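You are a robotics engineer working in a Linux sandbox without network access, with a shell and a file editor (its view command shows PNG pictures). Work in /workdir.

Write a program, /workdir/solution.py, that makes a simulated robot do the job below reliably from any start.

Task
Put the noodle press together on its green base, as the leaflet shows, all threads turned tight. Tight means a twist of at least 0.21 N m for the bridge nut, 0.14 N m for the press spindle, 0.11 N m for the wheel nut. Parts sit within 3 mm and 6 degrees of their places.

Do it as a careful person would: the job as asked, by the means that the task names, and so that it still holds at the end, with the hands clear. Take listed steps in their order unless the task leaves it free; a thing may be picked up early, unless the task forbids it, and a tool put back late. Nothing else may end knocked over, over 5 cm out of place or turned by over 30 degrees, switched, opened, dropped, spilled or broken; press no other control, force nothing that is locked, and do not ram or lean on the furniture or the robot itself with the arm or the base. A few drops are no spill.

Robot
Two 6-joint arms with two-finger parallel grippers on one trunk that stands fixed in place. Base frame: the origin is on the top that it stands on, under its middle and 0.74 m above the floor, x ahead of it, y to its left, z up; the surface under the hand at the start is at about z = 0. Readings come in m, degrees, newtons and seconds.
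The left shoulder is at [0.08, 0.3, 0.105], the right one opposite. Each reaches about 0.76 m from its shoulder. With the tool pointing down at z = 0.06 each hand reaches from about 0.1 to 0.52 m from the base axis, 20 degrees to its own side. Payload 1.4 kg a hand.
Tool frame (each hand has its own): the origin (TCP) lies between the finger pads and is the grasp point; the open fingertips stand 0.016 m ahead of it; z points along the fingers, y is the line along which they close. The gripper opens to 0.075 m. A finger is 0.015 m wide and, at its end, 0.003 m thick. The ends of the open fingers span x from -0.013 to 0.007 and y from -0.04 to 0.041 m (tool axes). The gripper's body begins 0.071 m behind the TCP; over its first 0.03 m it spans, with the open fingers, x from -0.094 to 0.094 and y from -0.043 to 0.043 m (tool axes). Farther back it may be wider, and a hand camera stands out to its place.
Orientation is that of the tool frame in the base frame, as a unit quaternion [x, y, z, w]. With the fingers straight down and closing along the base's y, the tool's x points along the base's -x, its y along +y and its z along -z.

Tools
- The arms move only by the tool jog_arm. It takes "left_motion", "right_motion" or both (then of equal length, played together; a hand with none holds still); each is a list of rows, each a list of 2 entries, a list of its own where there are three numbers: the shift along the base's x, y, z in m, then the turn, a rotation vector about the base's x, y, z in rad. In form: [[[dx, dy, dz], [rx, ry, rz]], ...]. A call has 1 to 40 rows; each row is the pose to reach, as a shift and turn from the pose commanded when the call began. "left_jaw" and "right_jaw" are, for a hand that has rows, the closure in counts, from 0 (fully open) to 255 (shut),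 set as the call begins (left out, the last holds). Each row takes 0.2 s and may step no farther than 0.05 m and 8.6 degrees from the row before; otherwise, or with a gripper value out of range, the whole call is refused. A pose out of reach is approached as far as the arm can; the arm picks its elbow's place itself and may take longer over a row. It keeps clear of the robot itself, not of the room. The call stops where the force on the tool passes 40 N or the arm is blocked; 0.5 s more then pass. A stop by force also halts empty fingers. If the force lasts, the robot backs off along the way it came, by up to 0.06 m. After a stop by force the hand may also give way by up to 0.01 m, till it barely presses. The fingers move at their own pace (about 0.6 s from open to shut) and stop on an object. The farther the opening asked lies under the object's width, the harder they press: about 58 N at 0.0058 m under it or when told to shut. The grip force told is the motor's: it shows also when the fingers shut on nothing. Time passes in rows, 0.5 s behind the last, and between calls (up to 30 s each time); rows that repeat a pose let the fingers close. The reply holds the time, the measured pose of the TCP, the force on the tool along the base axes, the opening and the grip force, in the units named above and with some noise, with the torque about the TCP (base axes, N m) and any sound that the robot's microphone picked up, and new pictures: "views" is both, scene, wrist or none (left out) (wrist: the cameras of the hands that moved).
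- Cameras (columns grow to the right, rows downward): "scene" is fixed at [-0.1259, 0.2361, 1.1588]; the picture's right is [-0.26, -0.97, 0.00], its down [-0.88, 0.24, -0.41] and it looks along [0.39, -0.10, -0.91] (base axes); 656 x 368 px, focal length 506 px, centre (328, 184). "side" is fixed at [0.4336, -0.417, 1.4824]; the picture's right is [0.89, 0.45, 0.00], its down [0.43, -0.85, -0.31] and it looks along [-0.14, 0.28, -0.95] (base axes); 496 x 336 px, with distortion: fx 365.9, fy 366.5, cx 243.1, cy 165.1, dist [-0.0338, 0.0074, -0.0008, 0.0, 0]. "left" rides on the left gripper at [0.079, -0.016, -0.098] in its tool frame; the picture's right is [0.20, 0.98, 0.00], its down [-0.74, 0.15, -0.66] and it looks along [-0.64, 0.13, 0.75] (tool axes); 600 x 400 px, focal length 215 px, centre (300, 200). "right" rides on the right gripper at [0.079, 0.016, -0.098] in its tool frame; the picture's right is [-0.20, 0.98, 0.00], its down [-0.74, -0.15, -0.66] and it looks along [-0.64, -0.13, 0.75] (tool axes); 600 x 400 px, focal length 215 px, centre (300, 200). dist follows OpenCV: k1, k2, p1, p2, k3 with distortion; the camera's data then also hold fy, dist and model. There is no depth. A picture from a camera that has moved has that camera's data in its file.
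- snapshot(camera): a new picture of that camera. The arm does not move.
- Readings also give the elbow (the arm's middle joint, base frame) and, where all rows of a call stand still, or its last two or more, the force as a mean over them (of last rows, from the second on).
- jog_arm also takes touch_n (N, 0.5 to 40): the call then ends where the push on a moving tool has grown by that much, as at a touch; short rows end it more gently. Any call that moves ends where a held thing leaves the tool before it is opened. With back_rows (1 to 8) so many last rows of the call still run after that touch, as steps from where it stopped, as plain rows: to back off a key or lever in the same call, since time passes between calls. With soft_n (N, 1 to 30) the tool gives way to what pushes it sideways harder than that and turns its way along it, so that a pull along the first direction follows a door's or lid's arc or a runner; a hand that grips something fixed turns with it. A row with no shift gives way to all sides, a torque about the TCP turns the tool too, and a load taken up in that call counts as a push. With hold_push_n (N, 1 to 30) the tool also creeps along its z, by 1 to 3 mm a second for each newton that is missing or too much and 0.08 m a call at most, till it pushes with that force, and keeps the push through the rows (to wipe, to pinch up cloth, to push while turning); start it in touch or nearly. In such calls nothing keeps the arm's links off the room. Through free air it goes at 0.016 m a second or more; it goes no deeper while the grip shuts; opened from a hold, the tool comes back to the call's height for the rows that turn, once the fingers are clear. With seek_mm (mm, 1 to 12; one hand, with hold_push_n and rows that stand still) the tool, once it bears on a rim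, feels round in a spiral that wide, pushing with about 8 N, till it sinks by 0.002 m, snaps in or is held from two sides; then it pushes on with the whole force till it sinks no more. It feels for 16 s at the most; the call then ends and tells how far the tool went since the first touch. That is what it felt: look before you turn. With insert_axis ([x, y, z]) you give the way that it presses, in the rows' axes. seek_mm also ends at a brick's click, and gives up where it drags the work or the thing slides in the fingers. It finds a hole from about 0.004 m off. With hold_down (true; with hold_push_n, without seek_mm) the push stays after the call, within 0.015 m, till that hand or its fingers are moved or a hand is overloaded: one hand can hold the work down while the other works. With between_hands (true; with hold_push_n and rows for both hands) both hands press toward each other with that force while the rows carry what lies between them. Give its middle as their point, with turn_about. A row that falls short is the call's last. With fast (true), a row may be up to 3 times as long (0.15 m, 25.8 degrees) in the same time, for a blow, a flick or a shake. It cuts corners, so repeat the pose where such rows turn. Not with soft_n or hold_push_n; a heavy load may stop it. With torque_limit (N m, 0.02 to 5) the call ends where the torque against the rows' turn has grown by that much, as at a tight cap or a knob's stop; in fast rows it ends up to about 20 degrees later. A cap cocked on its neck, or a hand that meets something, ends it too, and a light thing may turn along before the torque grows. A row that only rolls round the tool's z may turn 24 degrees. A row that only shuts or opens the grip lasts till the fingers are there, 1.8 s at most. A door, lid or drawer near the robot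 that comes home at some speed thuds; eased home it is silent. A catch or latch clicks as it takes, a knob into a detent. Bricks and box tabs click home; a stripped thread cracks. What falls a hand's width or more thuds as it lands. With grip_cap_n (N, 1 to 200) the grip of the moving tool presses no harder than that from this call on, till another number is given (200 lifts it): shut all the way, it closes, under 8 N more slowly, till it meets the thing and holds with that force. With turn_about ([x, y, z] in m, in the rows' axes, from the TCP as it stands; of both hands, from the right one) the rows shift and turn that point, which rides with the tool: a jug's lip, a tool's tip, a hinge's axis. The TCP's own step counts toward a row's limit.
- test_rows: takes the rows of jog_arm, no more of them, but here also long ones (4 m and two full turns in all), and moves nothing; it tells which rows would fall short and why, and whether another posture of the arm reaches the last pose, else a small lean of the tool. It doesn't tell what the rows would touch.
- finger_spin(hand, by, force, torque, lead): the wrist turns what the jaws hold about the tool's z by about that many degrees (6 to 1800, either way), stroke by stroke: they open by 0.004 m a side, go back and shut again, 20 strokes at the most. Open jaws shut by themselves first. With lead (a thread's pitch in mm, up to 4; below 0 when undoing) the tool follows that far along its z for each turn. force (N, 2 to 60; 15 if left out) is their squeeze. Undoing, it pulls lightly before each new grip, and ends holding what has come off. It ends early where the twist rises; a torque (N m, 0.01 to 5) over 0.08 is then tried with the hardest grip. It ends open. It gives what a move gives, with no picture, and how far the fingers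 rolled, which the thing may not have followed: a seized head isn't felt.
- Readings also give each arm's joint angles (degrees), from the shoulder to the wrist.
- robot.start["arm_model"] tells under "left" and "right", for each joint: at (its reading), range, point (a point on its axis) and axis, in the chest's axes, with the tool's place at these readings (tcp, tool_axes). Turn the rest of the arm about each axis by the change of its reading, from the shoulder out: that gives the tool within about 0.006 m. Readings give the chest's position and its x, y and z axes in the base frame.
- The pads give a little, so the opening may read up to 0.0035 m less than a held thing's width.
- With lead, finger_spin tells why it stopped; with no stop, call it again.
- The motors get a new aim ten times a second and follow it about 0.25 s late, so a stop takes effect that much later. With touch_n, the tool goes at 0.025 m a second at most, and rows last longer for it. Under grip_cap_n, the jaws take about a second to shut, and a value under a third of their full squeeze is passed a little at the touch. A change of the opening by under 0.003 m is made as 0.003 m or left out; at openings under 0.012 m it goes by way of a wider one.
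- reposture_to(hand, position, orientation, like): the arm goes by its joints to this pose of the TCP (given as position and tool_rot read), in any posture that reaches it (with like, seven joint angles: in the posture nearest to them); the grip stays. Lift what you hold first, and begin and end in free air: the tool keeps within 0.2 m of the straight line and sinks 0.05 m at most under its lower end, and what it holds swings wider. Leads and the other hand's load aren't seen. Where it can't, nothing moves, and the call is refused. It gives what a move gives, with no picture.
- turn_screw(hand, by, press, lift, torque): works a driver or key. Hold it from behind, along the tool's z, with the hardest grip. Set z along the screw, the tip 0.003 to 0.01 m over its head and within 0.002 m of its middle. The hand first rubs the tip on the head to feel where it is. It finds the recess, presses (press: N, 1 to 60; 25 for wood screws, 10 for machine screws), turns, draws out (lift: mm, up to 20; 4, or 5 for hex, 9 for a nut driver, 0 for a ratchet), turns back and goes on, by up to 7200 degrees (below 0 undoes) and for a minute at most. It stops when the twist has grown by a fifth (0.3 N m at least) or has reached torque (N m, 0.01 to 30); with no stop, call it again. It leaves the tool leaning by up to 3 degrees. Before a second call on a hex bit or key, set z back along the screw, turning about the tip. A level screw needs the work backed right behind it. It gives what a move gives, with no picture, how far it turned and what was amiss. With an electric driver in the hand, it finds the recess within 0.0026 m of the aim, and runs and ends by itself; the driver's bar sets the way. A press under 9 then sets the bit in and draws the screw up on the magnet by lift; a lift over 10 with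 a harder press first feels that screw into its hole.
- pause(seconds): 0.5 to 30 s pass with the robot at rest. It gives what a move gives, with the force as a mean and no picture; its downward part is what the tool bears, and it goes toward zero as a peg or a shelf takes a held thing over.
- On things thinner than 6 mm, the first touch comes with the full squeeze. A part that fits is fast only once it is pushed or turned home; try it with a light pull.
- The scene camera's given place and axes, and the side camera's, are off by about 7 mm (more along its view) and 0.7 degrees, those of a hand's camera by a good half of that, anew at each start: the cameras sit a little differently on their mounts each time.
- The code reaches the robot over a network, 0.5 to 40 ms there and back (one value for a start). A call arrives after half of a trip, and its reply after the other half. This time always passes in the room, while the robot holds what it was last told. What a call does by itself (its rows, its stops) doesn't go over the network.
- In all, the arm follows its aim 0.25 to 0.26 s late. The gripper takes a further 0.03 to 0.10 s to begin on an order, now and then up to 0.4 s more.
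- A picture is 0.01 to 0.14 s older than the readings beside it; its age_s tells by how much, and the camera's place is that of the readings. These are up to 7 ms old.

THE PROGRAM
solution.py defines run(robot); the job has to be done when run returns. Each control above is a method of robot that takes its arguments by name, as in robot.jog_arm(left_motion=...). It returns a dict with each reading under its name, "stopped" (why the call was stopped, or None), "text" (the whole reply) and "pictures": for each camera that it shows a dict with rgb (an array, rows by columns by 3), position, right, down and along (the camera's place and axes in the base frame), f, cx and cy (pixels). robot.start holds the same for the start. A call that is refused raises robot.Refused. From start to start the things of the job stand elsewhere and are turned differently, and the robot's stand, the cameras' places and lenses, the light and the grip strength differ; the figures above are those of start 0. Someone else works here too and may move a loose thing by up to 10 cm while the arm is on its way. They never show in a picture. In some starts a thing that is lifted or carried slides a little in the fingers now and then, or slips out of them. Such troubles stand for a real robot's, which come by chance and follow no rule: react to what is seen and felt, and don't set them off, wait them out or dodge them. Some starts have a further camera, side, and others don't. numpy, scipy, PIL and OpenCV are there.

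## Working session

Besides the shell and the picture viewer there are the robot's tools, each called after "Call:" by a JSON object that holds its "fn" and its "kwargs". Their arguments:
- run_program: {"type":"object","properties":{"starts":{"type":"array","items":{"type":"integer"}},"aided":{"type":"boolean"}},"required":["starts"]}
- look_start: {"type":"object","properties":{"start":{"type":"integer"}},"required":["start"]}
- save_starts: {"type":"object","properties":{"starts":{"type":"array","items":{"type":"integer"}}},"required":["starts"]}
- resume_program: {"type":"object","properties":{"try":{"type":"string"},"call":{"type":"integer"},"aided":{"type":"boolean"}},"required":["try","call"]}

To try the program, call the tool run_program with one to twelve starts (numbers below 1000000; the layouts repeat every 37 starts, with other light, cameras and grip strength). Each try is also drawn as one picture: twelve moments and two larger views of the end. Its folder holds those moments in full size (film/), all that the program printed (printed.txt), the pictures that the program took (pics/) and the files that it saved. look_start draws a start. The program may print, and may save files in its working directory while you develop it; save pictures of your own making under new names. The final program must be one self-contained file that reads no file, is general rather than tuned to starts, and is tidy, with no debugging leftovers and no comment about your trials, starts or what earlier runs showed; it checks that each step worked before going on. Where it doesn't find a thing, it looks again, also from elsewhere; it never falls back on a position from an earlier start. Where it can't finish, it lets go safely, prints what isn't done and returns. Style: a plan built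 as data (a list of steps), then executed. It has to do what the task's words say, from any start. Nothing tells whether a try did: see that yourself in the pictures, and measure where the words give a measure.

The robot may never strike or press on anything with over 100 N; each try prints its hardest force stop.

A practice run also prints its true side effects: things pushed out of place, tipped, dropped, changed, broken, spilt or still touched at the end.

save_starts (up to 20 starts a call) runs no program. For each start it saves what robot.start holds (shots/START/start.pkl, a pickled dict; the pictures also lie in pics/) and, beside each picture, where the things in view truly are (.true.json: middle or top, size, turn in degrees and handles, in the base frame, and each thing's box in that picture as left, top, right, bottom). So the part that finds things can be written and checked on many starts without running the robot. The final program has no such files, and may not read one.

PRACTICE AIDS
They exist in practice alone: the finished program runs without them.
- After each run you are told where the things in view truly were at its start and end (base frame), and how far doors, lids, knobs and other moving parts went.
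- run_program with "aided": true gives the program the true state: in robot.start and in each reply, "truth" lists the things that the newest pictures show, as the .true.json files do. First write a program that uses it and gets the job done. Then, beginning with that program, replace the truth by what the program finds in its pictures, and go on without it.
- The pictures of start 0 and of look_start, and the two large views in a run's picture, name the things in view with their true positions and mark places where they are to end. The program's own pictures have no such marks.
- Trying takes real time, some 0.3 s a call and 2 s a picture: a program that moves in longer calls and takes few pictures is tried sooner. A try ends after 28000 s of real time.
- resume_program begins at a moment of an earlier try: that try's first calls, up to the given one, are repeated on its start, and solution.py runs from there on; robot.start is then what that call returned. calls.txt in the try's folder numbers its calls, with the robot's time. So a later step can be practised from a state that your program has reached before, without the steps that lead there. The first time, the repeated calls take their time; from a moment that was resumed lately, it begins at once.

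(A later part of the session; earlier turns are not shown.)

```bash
cd /workdir; cat src/40_find.py
```

```text
# ---------------------------------------------------------------- finding things

Sighting = namedtuple("Sighting", "view kind pixel point pose overlap")
STOCK = {"base": 1, "barrel yoke": 1, "press bridge": 1, "hand wheel": 1, "dough barrel": 1, "noodle die": 1,
         "wooden plunger": 1, "wooden block": 1, "tall pillar": 2, "short pillar": 2, "wheel nut": 1,
         "bridge nut": 2, "thrust pad": 1, "noodle sieve": 1, "drip pan": 1, "press spindle": 1}
LYING = {"press spindle"}
BARS = {"barrel yoke", "press bridge"}
TUMBLING = {"short pillar", "tall pillar", "noodle die", "dough barrel", "wooden plunger", "thrust pad", "bridge nut", "wheel nut"}
# Openings that tell one end of a thing from the other: their radius, and whether they are in its top.
MARKS = {"wooden plunger": (0.0105, True), "bridge nut": (0.004, False), "wheel nut": (0.0035, False)}


def paints_of(kind):
    return frozenset(piece.colour for piece in SHAPES[kind]) - UNPAINTED


def piece_corners(piece):
    angles = np.arange(16) * np.pi / 8
    rim = (np.array([(1, 1), (1, -1), (-1, 1), (-1, -1)]) * piece.half if piece.half
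           else piece.radius * np.c_[np.cos(angles), np.sin(angles)]) + [piece.x, 0]
    return np.vstack([np.c_[rim, np.full(len(rim), height)] for height in (piece.low, piece.high)])


@lru_cache(None)
def corners_of(kind):
    """Points that span a thing's painted pieces."""
    return np.vstack([piece_corners(piece) for piece in SHAPES[kind] if piece.colour in paints_of(kind)])


def blobs(view, paints):
    """Convex outlines of the patches of some colours that the view shows whole."""
    smooth = cv2.GaussianBlur(view.rgb, (0, 0), 0.7)
    mask = ((sum(likeness(colour, smooth) for colour in paints) > 0.5) & (view.open > 1.5)).astype(np.uint8)
    mask = cv2.morphologyEx(mask, cv2.MORPH_CLOSE, np.ones((3, 3), np.uint8))
    outlines = []
    for contour in cv2.findContours(mask, cv2.RETR_EXTERNAL, cv2.CHAIN_APPROX_NONE)[0]:
        if cv2.contourArea(contour) > 12 and view.is_open(contour[:, 0], 2.9).mean() > 0.85:
            outlines.append(cv2.convexHull(np.float32(contour + [[0.5, -0.4], [-0.4, 0.5], [1.4, 0.5], [0.5, 1.4]]).reshape(-1, 2)))
    return outlines


def centroid(outline):
    moments = cv2.moments(outline)
    return np.array([moments["m10"], moments["m01"]]) / max(moments["m00"], 1e-9)


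def on_plane(camera, rays, height):
    """Where rays (camera's frame) meet a level plane."""
    rays = rays @ np.swapaxes(camera[..., :3, :3], -1, -2)
    eye = camera[..., None, :3, 3]
    return eye + rays * ((height - eye[..., 2]) / np.minimum(rays[..., 2], -1e-3))[..., None]


@lru_cache(None)
def attitudes(kind):
    """The ways to rest on the table, centred on the origin: upright, on the side and upside down."""
    piece, half = max(SHAPES[kind], key=lambda piece: piece.half[1] if piece.half else piece.radius), height_of(kind) / 2
    heights = np.array([half, piece.half[1] if piece.half else piece.radius, half])
    return shift(z=heights) @ turn(0, np.array([0, 90, 180]) * DEG) @ shift(z=-half)


def explain(view, camera, outline, kind):
    """The sighting that takes a patch for a thing which stands on the table, if it can be there."""
    corners, pixel = corners_of(kind), centroid(outline)
    height = corners[:, 2].max() / 2
    spot = on_plane(camera, view.rays(pixel[None]), height)[0]
    if length(spot[:2] - [0.35, 0]) > 0.9 or length(spot - camera[:3, 3]) > 3 * camera[2, 3]:
        return None
    pose = shift(*spot[:2])
    if has_heading(kind, pose):
        _, sides, angle = cv2.minAreaRect(np.float32(on_plane(camera, view.rays(outline[:, 0]), height)[:, :2]))
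        pose = pose @ turn(2, (angle + 90 * (sides[0] < sides[1])) * DEG)
    for _ in range(2):
        drawn = cv2.convexHull(np.float32(view.project(carry(inverse(camera) @ pose, corners))))
        pose[:3, 3] += spot - on_plane(camera, view.rays(centroid(drawn)[None]), height)[0]
    shared = cv2.intersectConvexConvex(outline, drawn)[0]
    overlap = shared / (cv2.contourArea(outline) + cv2.contourArea(drawn) - shared)
    return Sighting(view, kind, pixel, carry(inverse(pose), spot[None])[0], pose, overlap)


def sightings(world, view, kinds, least_overlap):
    """Every way to explain one of the view's patches as a thing standing on the table."""
    camera = world.camera_at(view)[0]
    found = [explain(view, camera, outline, kind) for paints in dict.fromkeys(filter(None, map(paints_of, kinds)))
             for outline, kind in product(blobs(view, paints), kinds) if paints_of(kind) == paints]
    return [sighting for sighting in found if sighting and sighting.overlap > least_overlap]


def guess_wrist(world, hand, own, others):
    """Sets an arm's errors to the wrist offsets under which the sightings agree best."""
    offsets = np.mgrid[-10:10.1:1.0, -7:7.1:1.0, -10.5:10.6:1.5].reshape(3, -1).T * DEG
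    doubt = arm_doubt(hand)
    errors = offsets @ np.linalg.solve(doubt[3:6, 3:6], doubt[3:6])
    cameras = {view: true_links(hand, view.stances[hand].q, errors)[-1] @ world.mount(hand)
               for view in {sighting.view for sighting in own}}
    spots = [on_plane(cameras[s.view], s.view.rays(s.pixel[None]), s.point[2])[:, 0] for s in own]
    spots += [carry(s.pose, s.point[None]) for s in others]
    score = -0.1 * ((offsets / ARM_SPREAD[3:6]) ** 2).sum(1)
    for (i, first), (j, second) in product(enumerate(own), enumerate(own + others)):
        if i < j and first.kind == second.kind and first.view is not second.view:
            score += first.overlap * second.overlap / (1 + (length(spots[i] - spots[j]) / 0.015) ** 2)
    world.belief.mean[world.belief.index["arm", hand]] = errors[score.argmax()]


def agreeing_groups(found, radius):
    """Groups of sightings of one thing, the best first; a patch counts only once."""
    groups = []
    while found:
        spots, kinds = np.array([s.pose[:2, 3] for s in found]), np.array([s.kind for s in found])
        closeness = np.maximum(1 - (length(spots[:, None] - spots) / radius) ** 2, 0) * (kinds[:, None] == kinds)
        best = closeness[np.argmax(closeness @ np.array([s.overlap for s in found]) ** 4)]
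        groups.append([s for s, close in zip(found, best) if close > 0])
        used = {(s.view, tuple(s.pixel)) for s in groups[-1]}
        found = [s for s in found if (s.view, tuple(s.pixel)) not in used]
    return groups


def missing(world, kind):
    return sum(thing.kind == kind for thing in world.things) < STOCK[kind]


def has_room(world, kind, pose, but=None):
    """Whether a thing with this pose would be on the table and clear of the others."""
    if not missing(world, "base") and not on_table(world, middle_of(kind, pose)[:2]):
        return False
    return all(piece_distance(piece, middle_of(kind, inverse(world.pose(thing)) @ pose)) > 0.008
               and not (piece.bore and length((world.pose(thing) - pose)[:3, 3]) < 0.02)
               for thing in world.present if thing is not but for piece in SHAPES[thing.kind])


def has_heading(kind, pose):
    return SHAPES[kind][0].half or abs(pose[2, 2]) < 0.5


def resting_spread(kind, pose, millimetres, degrees):
    return spread_of([millimetres, millimetres, 0.05], [0.03, 0.03, degrees if has_heading(kind, pose) else 0.03])


def map_table(world, views):
    """Calibrates the arms and finds the coloured things, all from a round of views."""
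    for hand in SIDE:
        world.fit_mount([view for view in views if view.camera == hand])
    start = world.belief.mean.copy()
    found = {view: sightings(world, view, STOCK, 0.55) for view in views}
    trusted = set(world.mounts) - set(SIDE)
    for hand in 2 * sorted(SIDE, key=lambda hand: -sum(len(found[view]) for view in views if view.camera == hand)):
        guess_wrist(world, hand, [s for view in views if view.camera == hand for s in found[view]],
                    [s for view in views if view.camera in trusted - {hand} for s in found[view]])
        found.update({view: sightings(world, view, STOCK, 0.62) for view in views if view.camera == hand})
        trusted.add(hand)
    matches = []
    groups = agreeing_groups([s for view in views for s in found[view]], 0.03)
    for group in sorted(groups, key=lambda group: colour_of(group[0].kind) != "green"):
        kind = group[0].kind
        if len(group) >= 3 and missing(world, kind) and has_room(world, kind, group[0].pose):
            pose = max(group, key=lambda s: s.overlap).pose
            thing = world.add(kind, pose, resting_spread(kind, pose, 30, 4))
            matches += [Match(s.view, thing, np.tile(s.point, (2, 1)), np.eye(2), s.pixel, np.full(2, 0.04)) for s in group]
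    prior = world.prior()
    prior[0][:len(start)] = start
    world.adjust(prior, matches, 5.0)
    world.fit(views, prior=prior)


def backward(pose):
    """The base's frame, turned so that its x points to the back of the table."""
    return pose @ turn(2, np.pi / 2 * np.sign(pose[0, 1]))


def find_leaflet(world, views, base):
    """The leaflet leans behind the base; it is where the views show dense print."""
    behind = backward(world.pose(base))
    back, aside, yaw = np.mgrid[0.15:0.31:0.008, -0.16:0.161:0.01, -16:16.1:2].reshape(3, -1)
    poses = behind @ shift(back, aside, 0.004) @ turn(2, yaw * DEG) @ turn(1, -60 * DEG)
    face = [(up, side, 0) for up in (0.03, 0.1, 0.17, 0.24) for side in (-0.185, -0.09, 0, 0.09, 0.185)]
    frame = [(-0.02, side, 0) for _, side, _ in face[:5]] + [(up, side, 0) for up, _, _ in face[::5] for side in (-0.23, 0.23)]
    score = 0.0
    for view in views:
        grey = view.rgb.mean(2)
        ink = cv2.morphologyEx(grey, cv2.MORPH_BLACKHAT, np.ones((7, 7), np.uint8)) > 0.2
        ink = cv2.morphologyEx(np.float32(ink), cv2.MORPH_CLOSE, np.ones((15, 15), np.uint8))
        pixels = view.project(carry(inverse(world.camera_at(view)[0]) @ poses, np.array(face + frame)))
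        shown = view.is_open(pixels)
        score = score + ((sample(cv2.GaussianBlur(ink, (0, 0), 3), pixels) - 0.3) * shown) @ np.r_[np.ones(len(face)), -np.ones(len(frame))]
    return world.add("leaflet", poses[score.argmax()], spread_of(1, 1))


GRID = 2 * MM
TABLE = np.array([(-0.44, -0.66), (0.48, 0.66)])


def on_table(world, spots):
    """Whether spots (x, y) are on the table, in whose middle the base stands."""
    frame = backward(world.pose(world.the("base")))
    local = (spots - frame[:2, 3]) @ frame[:2, :2]
    return (local == local.clip(*TABLE)).all(-1)


def table_bounds(world):
    """The least and the greatest x and y of the table."""
    corners = carry(backward(world.pose(world.the("base"))), np.array(list(product(*TABLE.T, [0]))))[:, :2]
    return corners.min(0), corners.max(0)


def floor_height(world, spots):
    """How high what lies at these spots (x, y) rests: on the table or on the base's plate."""
    plate, base = SHAPES["base"][0], world.pose(world.the("base"))
    return plate.high * (np.abs((spots - base[:2, 3]) @ base[:2, :2]) < plate.half).all(-1)


def unexplained(world, view, camera, kind):
    """Pixels that may show a lost thing: not the gripper or a known thing nor, for bare steel, anything colourful."""
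    rgb, painted = cv2.blur(view.rgb, (5, 5)), bool(paints_of(kind))
    taken = np.uint8((rgb.min(2) < 0.72 * rgb.max(2)) & (not painted) | (view.open < 2))
    for thing in world.present:
        for piece in SHAPES[thing.kind]:
            corners = carry(inverse(camera) @ world.thing_at(thing, view.stances)[0], piece_corners(piece))
            if (corners[:, 2] > 0.02).any() and not (painted and piece is SHAPES["base"][0] and piece.colour != colour_of(kind)):
                cv2.fillConvexPoly(taken, cv2.convexHull(np.int32(view.project(corners[corners[:, 2] > 0.02]))), 1)
    return np.float32(1 - cv2.dilate(taken, np.ones((3, 3) if painted else (7, 7), np.uint8)))


def telltale(colour, view, pixels):
    """What gives a material away at a grid of pixels: bright ridges, edges or its paint.

    An edge is a complex number whose angle is twice that of its normal.
    """
    if colour == "rim":
        raised = cv2.morphologyEx(cv2.GaussianBlur(view.rgb.mean(2), (0, 0), 0.6), cv2.MORPH_TOPHAT, np.ones((5, 5), np.uint8))
        return sample(raised**2 / (raised**2 + 0.05**2), pixels)
    if colour == "steel":
        slopes = np.gradient(cv2.GaussianBlur(sample(view.rgb.mean(2), pixels), (0, 0), 0.6))
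        slope = slopes[0] + 1j * slopes[1]
        return slope**2 / (np.abs(slope) ** 2 + 0.04**2)
    return likeness(colour, sample(cv2.GaussianBlur(view.rgb, (0, 0), 0.7), pixels))


def level_map(world, views, spots, kind):
    """What gives a kind of thing away, averaged over the views on a grid of spots."""
    total, weights = 0.0, 1.0
    for view in views:
        camera = world.camera_at(view)[0]
        seen = carry(inverse(camera), spots)
        pixels = view.project(seen)
        coarse = spots[::4, ::4]
        hidden = balls_hide(world.robot_balls(view), camera[:3, 3], coarse.reshape(-1, 3)).reshape(coarse.shape[:2])
        weight = (sample(unexplained(world, view, camera, kind), pixels) * cv2.resize(np.float32(~hidden), spots.shape[1::-1])
                  * (seen[..., 2] > 0.02) * (view.focal[0] / 200) * camera[2, 3] ** 2 / length(seen) ** 3)
        total, weights = total + weight * telltale(colour_of(kind), view, pixels), weights + weight
    return total / weights


def template(kind, pose, height):
    """The pattern that a thing with this pose leaves on a level map at that height."""
    cells = int(bounding_ball(kind)[1] / GRID) + 10
    x, y = np.mgrid[-cells:cells + 1, -cells:cells + 1] * GRID
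    if colour_of(kind) == "rim":
        off = (np.hypot(x, y) - (SHAPES[kind][0].radius + SHAPES[kind][0].bore) / 2) / (2.5 * MM)
        ring = (1 - off**2) * np.exp(-off**2 / 2)
        return ring / ring.clip(0).sum()
    local = carry(inverse(pose), np.dstack([x, y, 0 * x + height]))
    away = np.min([piece_distance(piece, local) for piece in SHAPES[kind]], 0)
    inside = ramp(away, GRID / 2, -GRID / 2)
    if colour_of(kind) == "steel":
        slopes = np.gradient(cv2.GaussianBlur(inside, (0, 0), 0.8))
        edge = (slopes[0] + 1j * slopes[1]) ** 2
        return (edge - gaussian_filter(edge, 8)) / np.abs(edge).sum()
    border = (away < 0.008 + min(height, SHAPES[kind][0].radius) / 2) - inside
    return gaussian_filter(inside / inside.sum() - 0.6 * border / border.sum(), 0.3 * SHAPES[kind][0].radius / GRID)


def likely_poses(world, views, kind, attitude, middle, reach, count):
    """The likeliest poses of a thing that rests in this attitude within reach of a place."""
    bounds = table_bounds(world)
    low, high = (middle.clip(*bounds) + [[-reach], [reach]]).clip(*bounds)
    x, y = np.mgrid[low[0]:high[0]:GRID, low[1]:high[1]:GRID]
    z, height = floor_height(world, np.dstack([x, y])), middle_of(kind, attitude)[2] * (2 if colour_of(kind) == "rim" else 1)
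    levels = (0.4, 1.6) if paints_of(kind) and not has_heading(kind, attitude) else [1]
    field = sum(level_map(world, views, np.dstack([x, y, z + level * height]), kind) for level in levels)
    poses = turn(2, np.arange(24 if has_heading(kind, attitude) else 1) * 15 * DEG) @ attitude
    scores = np.array([sum(cv2.filter2D(np.float32(part(field)), -1, part(pattern).copy()) for part in (np.real, np.imag))
                       for pattern in (template(kind, pose, height) for pose in poses)])
    squat = kind in TUMBLING and attitude[2, 2] < 0.5 and 1.2 * height < height_of(kind) < 2.5 * height
    best, guesses = np.where(on_table(world, np.dstack([x, y])), scores.max(0), -np.inf), []
    for _ in range(count):
        cell = np.unravel_index(best.argmax(), best.shape)
        pose = poses[scores[:, cell[0], cell[1]].argmax()]
        guesses += [shift(x[cell], y[cell], z[cell]) @ turn(2, yaw * DEG) @ pose for yaw in range(0, 180, 45 if squat else 180)]
        if kind in LYING | BARS:
            guesses.append(end_for_end(kind, guesses[-1]))
        best[np.hypot(x - x[cell], y - y[cell]) < 0.04] = -np.inf
    return guesses


def align_spokes(world, views, wheel):
    """Turns the wheel's frame so that a spoke lies along its x."""
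    angles, wave = np.arange(120) * 3 * DEG, 0
    ring = np.c_[np.cos(angles), np.sin(angles), 0 * angles + 0.25] * 26 * MM
    for view in views:
        seen = carry(inverse(world.camera_at(view)[0]) @ world.thing_at(wheel, view.stances)[0], ring)
        pixels = view.project(seen)
        red = likeness("red", sample(view.rgb, pixels[None]))[0]
        wave += ((red - 0.4) * view.is_open(pixels) * np.exp(6j * angles) / length(seen) ** 2).sum()
    wheel.anchor = wheel.anchor @ turn(2, np.angle(wave) / 6)


def end_for_end(kind, pose):
    """The pose of a thing that takes the same room the other way round."""
    piece = max(SHAPES[kind], key=lambda piece: piece.radius)
    return pose @ shift(z=piece.low + piece.high if kind in LYING else height_of(kind)) @ turn(1, np.pi)


def mark_vote(world, view, thing):
    """How strongly a view speaks for (above 0) or against the thing's opening being at the end where it is believed."""
    (radius, on_top), top = MARKS[thing.kind], height_of(thing.kind)
    seen = inverse(world.camera_at(view)[0]) @ world.pose(thing)
    eye = inverse(seen)[:3, 3]
    sees_top, angles = eye[2] > top / 2, np.arange(24) * 15 * DEG
    end = sees_top * top * UP
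    rings = np.array([radius - 0.002, radius + 0.002])[:, None, None] * np.c_[np.cos(angles), np.sin(angles), 0 * angles]
    pixels = view.project(carry(seen, (end + rings).reshape(-1, 3))).reshape(2, -1, 2)
    shown = view.is_open(pixels).all(0)
    if shown.mean() < 0.6:
        return 0.0
    inner, outer = sample(cv2.GaussianBlur(view.rgb.mean(2), (0, 0), 0.8), pixels[:, shown])
    contrast = (np.abs(outer - inner) / (outer + 0.05)).mean()
    weight = ramp(abs(unit(eye - end)[2]), 0.35, 0.8) / length(eye - end) ** 2
    return np.clip(np.log(contrast / 0.12), -1, 1) * (weight if sees_top == on_top else -weight)


def settle_attitude(world, views, thing):
    """Tells from close views whether a thing is propped up on something, and which end of it is which."""
    kind, pose = thing.kind, world.pose(thing)
    if len(SHAPES[kind]) > 1:
        world.try_poses(views, thing, [pose, end_for_end(kind, pose)], spread_of([2, 2, 1], [1.5, 1.5, 4]), 0)
    support = world.supports(world.fit(views, [thing])).get(thing, 1)
    world.try_poses(views, thing, [world.pose(thing)], spread_of(5, 8), support + 0.12)
    if kind in MARKS and sum(mark_vote(world, view, thing) for view in views) < 0:
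        world.put(thing, end_for_end(kind, world.pose(thing)), resting_spread(kind, pose, 1.5, 2))


NEARBY, ANYWHERE = 0.14, 2.0


def least_support(kind):
    """The support from which a thing counts as found; bare steel shows poorly against the table."""
    return 0.35 if colour_of(kind) == "steel" else 0.5


def locate(world, views, thing, reach, to_beat, tumbled=False, ruled_out=(), hunches=()):
    """Seeks a thing in the views, within reach of where it was; tells whether it is found."""
    kind, last = thing.kind, middle_of(thing.kind, world.pose(thing))[:2]
    most, tumbled = 26 if tumbled else 12, tumbled and kind in TUMBLING | BARS
    search = partial(likely_poses, world, views, kind, middle=last, reach=reach + 0.06)
    groups = agreeing_groups([s for view in views for s in sightings(world, view, [kind], 0.55)], 0.02)
    guesses = [max(group, key=lambda s: s.overlap).pose for group in groups if has_room(world, kind, group[0].pose, thing)][:6]
    if not paints_of(kind):
        guesses = search(attitudes(kind)[int(kind in LYING)], count=12)
    elif tumbled:
        guesses += [pose for attitude in attitudes(kind)[:2] for pose in search(attitude, count=2 if hunches else 4)]
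    else:
        guesses += [pose for pose in search(attitudes(kind)[0], count=2 if reach < ANYWHERE else 6) if pose[2, 2] > 0]
    guesses = [pose for pose in [*guesses, *hunches]
               if length(middle_of(kind, pose)[:2] - last) < reach and has_room(world, kind, pose, thing)
               and all(length(middle_of(kind, pose) - place) > 0.025 for place in ruled_out)][:most]
    doubt = np.clip(0.15 * bounding_ball(kind)[1] / MM * tumbled, 2.5, 8)
    if not world.try_poses(views, thing, guesses, spread_of([doubt, doubt, 0.05], [0.03, 0.03, 5]), to_beat):
        return False
    thing.lost = False
    return True


def take_stock(world, views):
    """Seeks the things that are missing, and those whose outlines fit poorly; tells whether all are known then."""
    for kind in STOCK:
        while missing(world, kind):
            world.lose(world.add(kind, np.eye(4), spread_of(1, 1)))
    supports = world.supports(world.fit(views))
    for thing in world.things:
        support, lost = supports.get(thing, 0), thing.lost
        if thing.kind in STOCK and thing.kind != "base" and support < least_support(thing.kind) + 0.1:
            thing.lost = True
            thing.lost = not locate(world, views, thing, ANYWHERE, max(support + 0.1, least_support(thing.kind))) and lost
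    return len(world.present) == len(world.things)


def follow_base(world, near_views, overviews):
    """Seeks the base anew, and moves with it all that is fitted; tells how far its ends have gone."""
    base, fitted = world.the("base"), [thing for thing in world.present if thing.fitted]
    was, views = world.pose(base), near_views + overviews
    for thing in fitted:
        thing.lost = True
    guesses = [was] + [s.pose for view in views for s in sightings(world, view, ["base"], 0.45)]
    guesses = [pose @ turn(2, np.pi * (pose[:, 0] @ was[:, 0] < 0)) for pose in guesses if length((pose - was)[:3, 3]) < NEARBY]
    support = world.supports(world.fit(views, [base])).get(base, 0)
    shifted = world.try_poses(views, base, guesses, resting_spread("base", was, 12, 4), max(support + 0.15, 0.4))
    for thing in fitted:
        thing.lost = False
        if shifted:
            world.put(thing, world.pose(base) @ inverse(was) @ world.pose(thing), spread_of(1, 0.5), base)
    return length(carry(world.pose(base), corners_of("base")) - carry(was, corners_of("base"))).max()
```

```bash
cd /workdir; cat src/50_motion.py
```

```text
# ---------------------------------------------------------------- free space and ways through it

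class Trouble(Exception):
    """Something did not go as planned."""


class BadGrip(Trouble):
    """The thing has to be held differently."""


class NoWay(Trouble):
    """An arm is hemmed in."""


AMPLE = 0.04
RANDOM = np.random.default_rng(0)


@lru_cache(None)
def body_balls(kind):
    """Points all through a thing, as balls without size."""
    points = []
    for piece in SHAPES[kind]:
        if piece.half:
            section = list(product(*(np.linspace(-half, half, int(half / 0.008) + 2) for half in piece.half)))
        else:
            section = [radius * np.array([np.cos(angle), np.sin(angle)]) for radius in np.arange(piece.radius, 0, -0.018)
                       for angle in np.linspace(0, 2 * np.pi, int(radius / 0.003) + 5, endpoint=False)]
        heights = np.linspace(piece.low, piece.high, int((piece.high - piece.low) / 0.02) + 2)
        points += [(*spot, height, 0) for spot in section for height in heights]
    return np.array(points)


def gaps_between(balls, others):
    """Distances between the surfaces of each ball and each other ball."""
    first, second = balls[..., :3], np.swapaxes(others[..., :3], -1, -2)
    square = (first**2).sum(-1, keepdims=True) - 2 * first @ second + (second**2).sum(-2, keepdims=True)
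    return np.sqrt(np.maximum(square, 0)) - balls[..., 3:] - others[..., None, :, 3]


class Space:
    """The room that one arm has, with its jaws at some opening and perhaps a load (kind, pose in the tool)."""

    def __init__(self, world, hand, opening, load=None, without=(), other_q=None):
        self.hand, self.error, other = hand, world.belief["arm", hand], OTHER[hand]
        self.carried = hand_balls(hand, opening)
        self.fingers = slice(len(self.carried) - 2 * len(FINGER_BALLS), len(self.carried))
        if load:
            self.carried = np.vstack([self.carried, place_balls(load[1], body_balls(load[0]))])
        things = [(thing.kind, world.pose(thing)) for thing in world.things if thing.holder != hand and thing not in without]
        self.obstacles = [(SHAPES[kind], inverse(pose)) for kind, pose in things]
        self.bounds = np.float32([place_balls(pose, np.r_[bounding_ball(kind)][None])[0] for kind, pose in things])
        links = true_links(other, world.stances[other].q if other_q is None else other_q, world.belief["arm", other])
        moving = np.concatenate([arm_balls(links), place_balls(links[-1], HAND_HULL)], -2).reshape(-1, 4)
        self.robot = np.float32(np.vstack([MAST_BALLS, foot_balls(hand), foot_balls(other), moving]))

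    def joints(self, poses):
        return true_joints(self.hand, poses, self.error)

    def room(self, q):
        """For rows of joint angles, the least distance to anything (AMPLE at most)."""
        if len(q) > 400:
            return np.concatenate([self.room(q[i:i + 400]) for i in range(0, len(q), 400)])
        links = true_links(self.hand, q, self.error)
        arm, carried = np.float32(arm_balls(links)), np.float32(place_balls(links[-1], self.carried))
        balls = np.concatenate([carried, arm[:, 3:]], 1).reshape(-1, 4)
        gaps = np.minimum(balls[:, 2] - balls[:, 3], gaps_between(balls, self.robot).min(-1))
        for (pieces, into), near in zip(self.obstacles, gaps_between(self.bounds, balls) < AMPLE):
            if near.any():
                local = carry(into, balls[near, :3])
                gaps[near] = np.min([gaps[near]] + [piece_distance(piece, local) - balls[near, 3] for piece in pieces], 0)
        gaps = gaps.reshape(len(q), len(self.carried) + arm.shape[1] - 3) - 3 * MM
        gaps[:, self.fingers] += 7 * MM
        own = gaps_between(carried[:, ::2], arm[:, :11]).min((1, 2))
        wrist_out = carry(inverse(links[0]), links[4][:, None, :3, 3])[:, 0, 0] - 0.05
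        return np.min([gaps.min(1), own, wrist_out], 0).clip(None, AMPLE)

    def ease(self, poses):
        """For tool poses: 1 where they are comfortable, 0 or less where they can't be taken."""
        q = self.joints(poses.reshape(-1, 4, 4))
        ease = np.minimum((joint_leeway(q) - 2.5 * DEG) / (6 * DEG), ramp(q[:, 2], 27 * DEG, 50 * DEG))
        ease[ease > 0] = np.minimum(ease[ease > 0], (self.room(q[ease > 0]) - 2 * MM) / (4 * MM))
        return ease.reshape(poses.shape[:-2])

    def way(self, start, goal):
        """Postures between which the arm can move straight in its joints."""
        ends = np.array([start, goal])
        rooms = self.room(ends)
        for margin, tries in ((0.025, 120), (0.014, 400), (0.007, 1200)):

            def reach(first, last):
                q = np.linspace(first, last, int(joint_travel(last - first) / margin) + 2)
                wanted = np.minimum(margin, (rooms - 1.5 * MM + 0.15 * joint_travel(q[:, None] - ends)).min(1))
                for i in range(0, len(q), 16):
                    blocked = np.flatnonzero(self.room(q[i:i + 16]) < wanted[i:i + 16])
                    if len(blocked):
                        return q[max(i + blocked[0] - 2, 0)]
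                return last

            way = connect(start, goal, reach, tries)
            if way:
                return shorten(way, reach)
        raise NoWay("there is no free way for the arm")


def joint_travel(change):
    """About how far any point of the arm moves for a change of its joints."""
    return length(change * [0.5, 0.5, 0.45, 0.27, 0.2, 0.14])


def connect(start, goal, reach, tries):
    """Grows a tree of postures from either end till they meet."""
    if reach(start, goal) is goal:
        return [start, goal]
    trees = [[start]], [[goal]]

    def grow(tree, target):
        branch = tree[joint_travel(np.array([branch[-1] for branch in tree]) - target).argmin()]
        end = reach(branch[-1], target)
        if joint_travel(end - branch[-1]) > 0:
            tree.append(branch + [end])
        return end

    for attempt in range(tries):
        own, other = trees[attempt % 2], trees[1 - attempt % 2]
        upward = np.array([0, -0.5, -0.3, 0, 0, 0]) + RANDOM.normal(size=6) * [0.4, 0.3, 0.3, 0.4, 0.4, 0.6]
        target = own[RANDOM.integers(len(own))][-1] + RANDOM.uniform(0.1, 1) * upward
        end = grow(own, np.clip(target, JOINT_LOW + 4 * DEG, JOINT_HIGH - 4 * DEG))
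        if own[-1][-1] is end and grow(other, end) is end:
            return trees[0][-1] + trees[1][-1][-2::-1]
    return None


def shorten(way, reach):
    for _ in range(2 if len(way) > 2 else 0):
        rest = [q for first, last in zip(way, way[1:]) for q in np.linspace(first, last, 4)[1:]]
        way = way[:1]
        while rest:
            farthest = next((i for i in range(len(rest) - 1, 0, -1) if reach(way[-1], rest[i]) is rest[i]), 0)
            way, rest = way + [rest[farthest]], rest[farthest + 1:]
    return way


# ---------------------------------------------------------------- moving an arm

def paced(hand, q, speed):
    """Rows along a finely given path that start and end gently."""
    poses = tool_pose(hand, q)
    steps = step_between(poses[:-1], poses[1:])
    rows = np.max([length(steps[:, :3]) / 0.045, length(steps[:, 3:]) / (8 * DEG),
                   np.abs(np.diff(q, axis=0)).max(1) / (12 * DEG)], 0) / speed
    done = np.r_[0, np.cumsum(rows + 1e-9)]
    shares = np.r_[0.3, 0.7, np.ones(int(done[-1])), 0.6, 0.25] if done[-1] > 0.4 else np.ones(1)
    return np.array([np.interp(np.cumsum(shares) / shares.sum() * done[-1], done, joint) for joint in q.T]).T


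class Arm:
    """Moves one arm in true coordinates.  Its aim is the posture it would have if nothing held it back."""

    def __init__(self, robot, world, hand):
        self.robot, self.world, self.hand = robot, world, hand
        self.aim, self.reply, self.held, self.hold = self.q, robot.start, None, None

    @property
    def q(self):
        return self.world.stances[self.hand].q

    @property
    def opening(self):
        return self.world.stances[self.hand].opening

    @property
    def pose(self):
        return self.world.tool(self.hand)

    @property
    def aimed_pose(self):
        return self.world.arm_at(self.hand, self.aim + self.world.belief[self.world.stances[self.hand]])[0]

    def joints(self, poses):
        belief = self.world.belief
        return true_joints(self.hand, poses, belief["arm", self.hand]) - belief[self.world.stances[self.hand]]

    def space(self, without=()):
        load = self.held and (self.held.kind, self.world.local(self.held))
        return Space(self.world, self.hand, self.opening, load, without)

    def strain(self, q, push):
        """How far beyond each posture the soft joints must aim for the tool to push down with that force."""
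        return -push * tool_slopes(self.hand, q)[:, 2] / JOINT_STIFFNESS

    def follow(self, q, pressing=False, push=0.0, opening=None, **options):
        """Runs through postures, one a row; tells whether it came to their end."""
        if opening is not None:
            options[self.hand + "_jaw"] = int(np.clip(round(255 * (1 - opening / FULL_OPENING)), 0, 255))
        q = q + self.strain(q, push) if push else q
        while len(q):
            rows = step_between(tool_pose(self.hand, self.aim), tool_pose(self.hand, q[:40]))
            count = np.r_[length(rows[:, 3:]) > 140 * DEG, True].argmax()
            options[self.hand + "_motion"] = rows[:count].reshape(-1, 2, 3).tolist()
            self.reply = self.robot.jog_arm(**options)
            self.world.note(self.reply)
            whole = not self.reply["stopped"] and "out of reach" not in self.reply["text"]
            self.aim, q = q[count - 1] if whole and (pressing or count < len(q)) else self.q, q[count:]
            self.check_hold(self.reply)
            if not whole:
                return False
        return True

    def check_hold(self, reply):
        if self.held and (self.opening < 0.25 * self.hold.width or "left the tool" in reply["text"]):
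            self.world.lose(self.held)
            self.held, self.aim = None, self.q
            raise Trouble("it slipped out of the fingers")

    def glide(self, pose, speed=0.6, **options):
        """Moves the tool in a straight line."""
        start = self.aimed_pose
        q = self.joints(nudged(start, np.linspace(0, 1, 30)[:, None] * step_between(start, pose)))
        return self.follow(paced(self.hand, q, speed), **options)

    def nudge(self, step):
        """Shifts and turns the aim of a tool that may be touching something."""
        return self.glide(nudged(self.aimed_pose, step), 0.35, pressing=True)

    def ease_off(self):
        """Takes back a push of unknown size and direction."""
        start, slopes = self.pose[2, 3], tool_slopes(self.hand, self.q)
        for _ in range(8):
            force = self.read("force") * [1, 1, self.pose[2, 3] < start + 0.002]
            force = np.r_[force[:2] * (length(force[:2]) > 3), force[2] * (force[2] > 2)]
            if not force.any():
                return
            give = 0.28 * slopes / JOINT_STIFFNESS @ slopes.T @ force
            self.glide(shift(*unit(give) * np.clip(length(give), 0.0025, 0.007)) @ self.pose)

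    def travel(self, goal, **options):
        """Moves to a posture round whatever is in the way."""
        way = self.space().way(self.aim, goal)
        rows = [paced(self.hand, np.linspace(first, last, 40), 0.8 if self.held else 1.0) for first, last in zip(way, way[1:])]
        if not self.follow(np.vstack(rows), **options):
            raise Trouble("the arm was stopped on its way")

    def settle(self, pose, within=0.7 * MM, tries=4):
        """Makes up for the joints' friction till the tool is at the pose; tells how far off it stays."""
        for _ in range(tries):
            miss = step_between(self.pose, pose)
            if length(miss[:3] * [1, 1, 0.6]) < within and length(miss[3:]) < max(0.7 * DEG, 5 * within):
                break
            self.glide(pose)
        return length((self.pose - pose)[:3, 3])

    def stay(self, rows=1, **options):
        return self.follow(np.tile(self.aim, (rows, 1)), **{"pressing": True, **options})

    def relax(self, push=0.0):
        """Takes the aim back to where the arm is, but for a downward push."""
        self.follow(paced(self.hand, np.linspace(self.aim, self.q, 8), 0.9), push=push, pressing=True)

    def grasp(self):
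        """Shuts the jaws; tells whether they meet what the hold expects."""
        self.stay(opening=0, grip_cap_n=200)
        return max(self.hold.width - 0.005, 0.3 * self.hold.width) < self.opening < self.hold.width + 0.003

    def attach(self, thing, spin):
        """From now on the grasped thing rides with the tool; its frame is spun so that it matches the hold."""
        thing.anchor = thing.anchor @ spin
        self.world.hand_over(thing, self.hand, spread_of(0.1, 0.1))
        self.world.loosen(thing, spread_of([0.4, 3, 0.4], [2, 0.7, 2]), np.zeros(3))
        self.world.pinch(thing, self.hold.pinched)
        self.held = thing

    def release(self):
        """Stops pressing, then opens the jaws."""
        self.relax()
        if self.held:
            self.world.hand_over(self.held, None, spread_of(1, 1))
        self.held = None
        self.stay(opening=self.hold.opening, pressing=False)

    def read(self, name):
        return np.array(self.reply[f"{self.hand}_{name}"])
```

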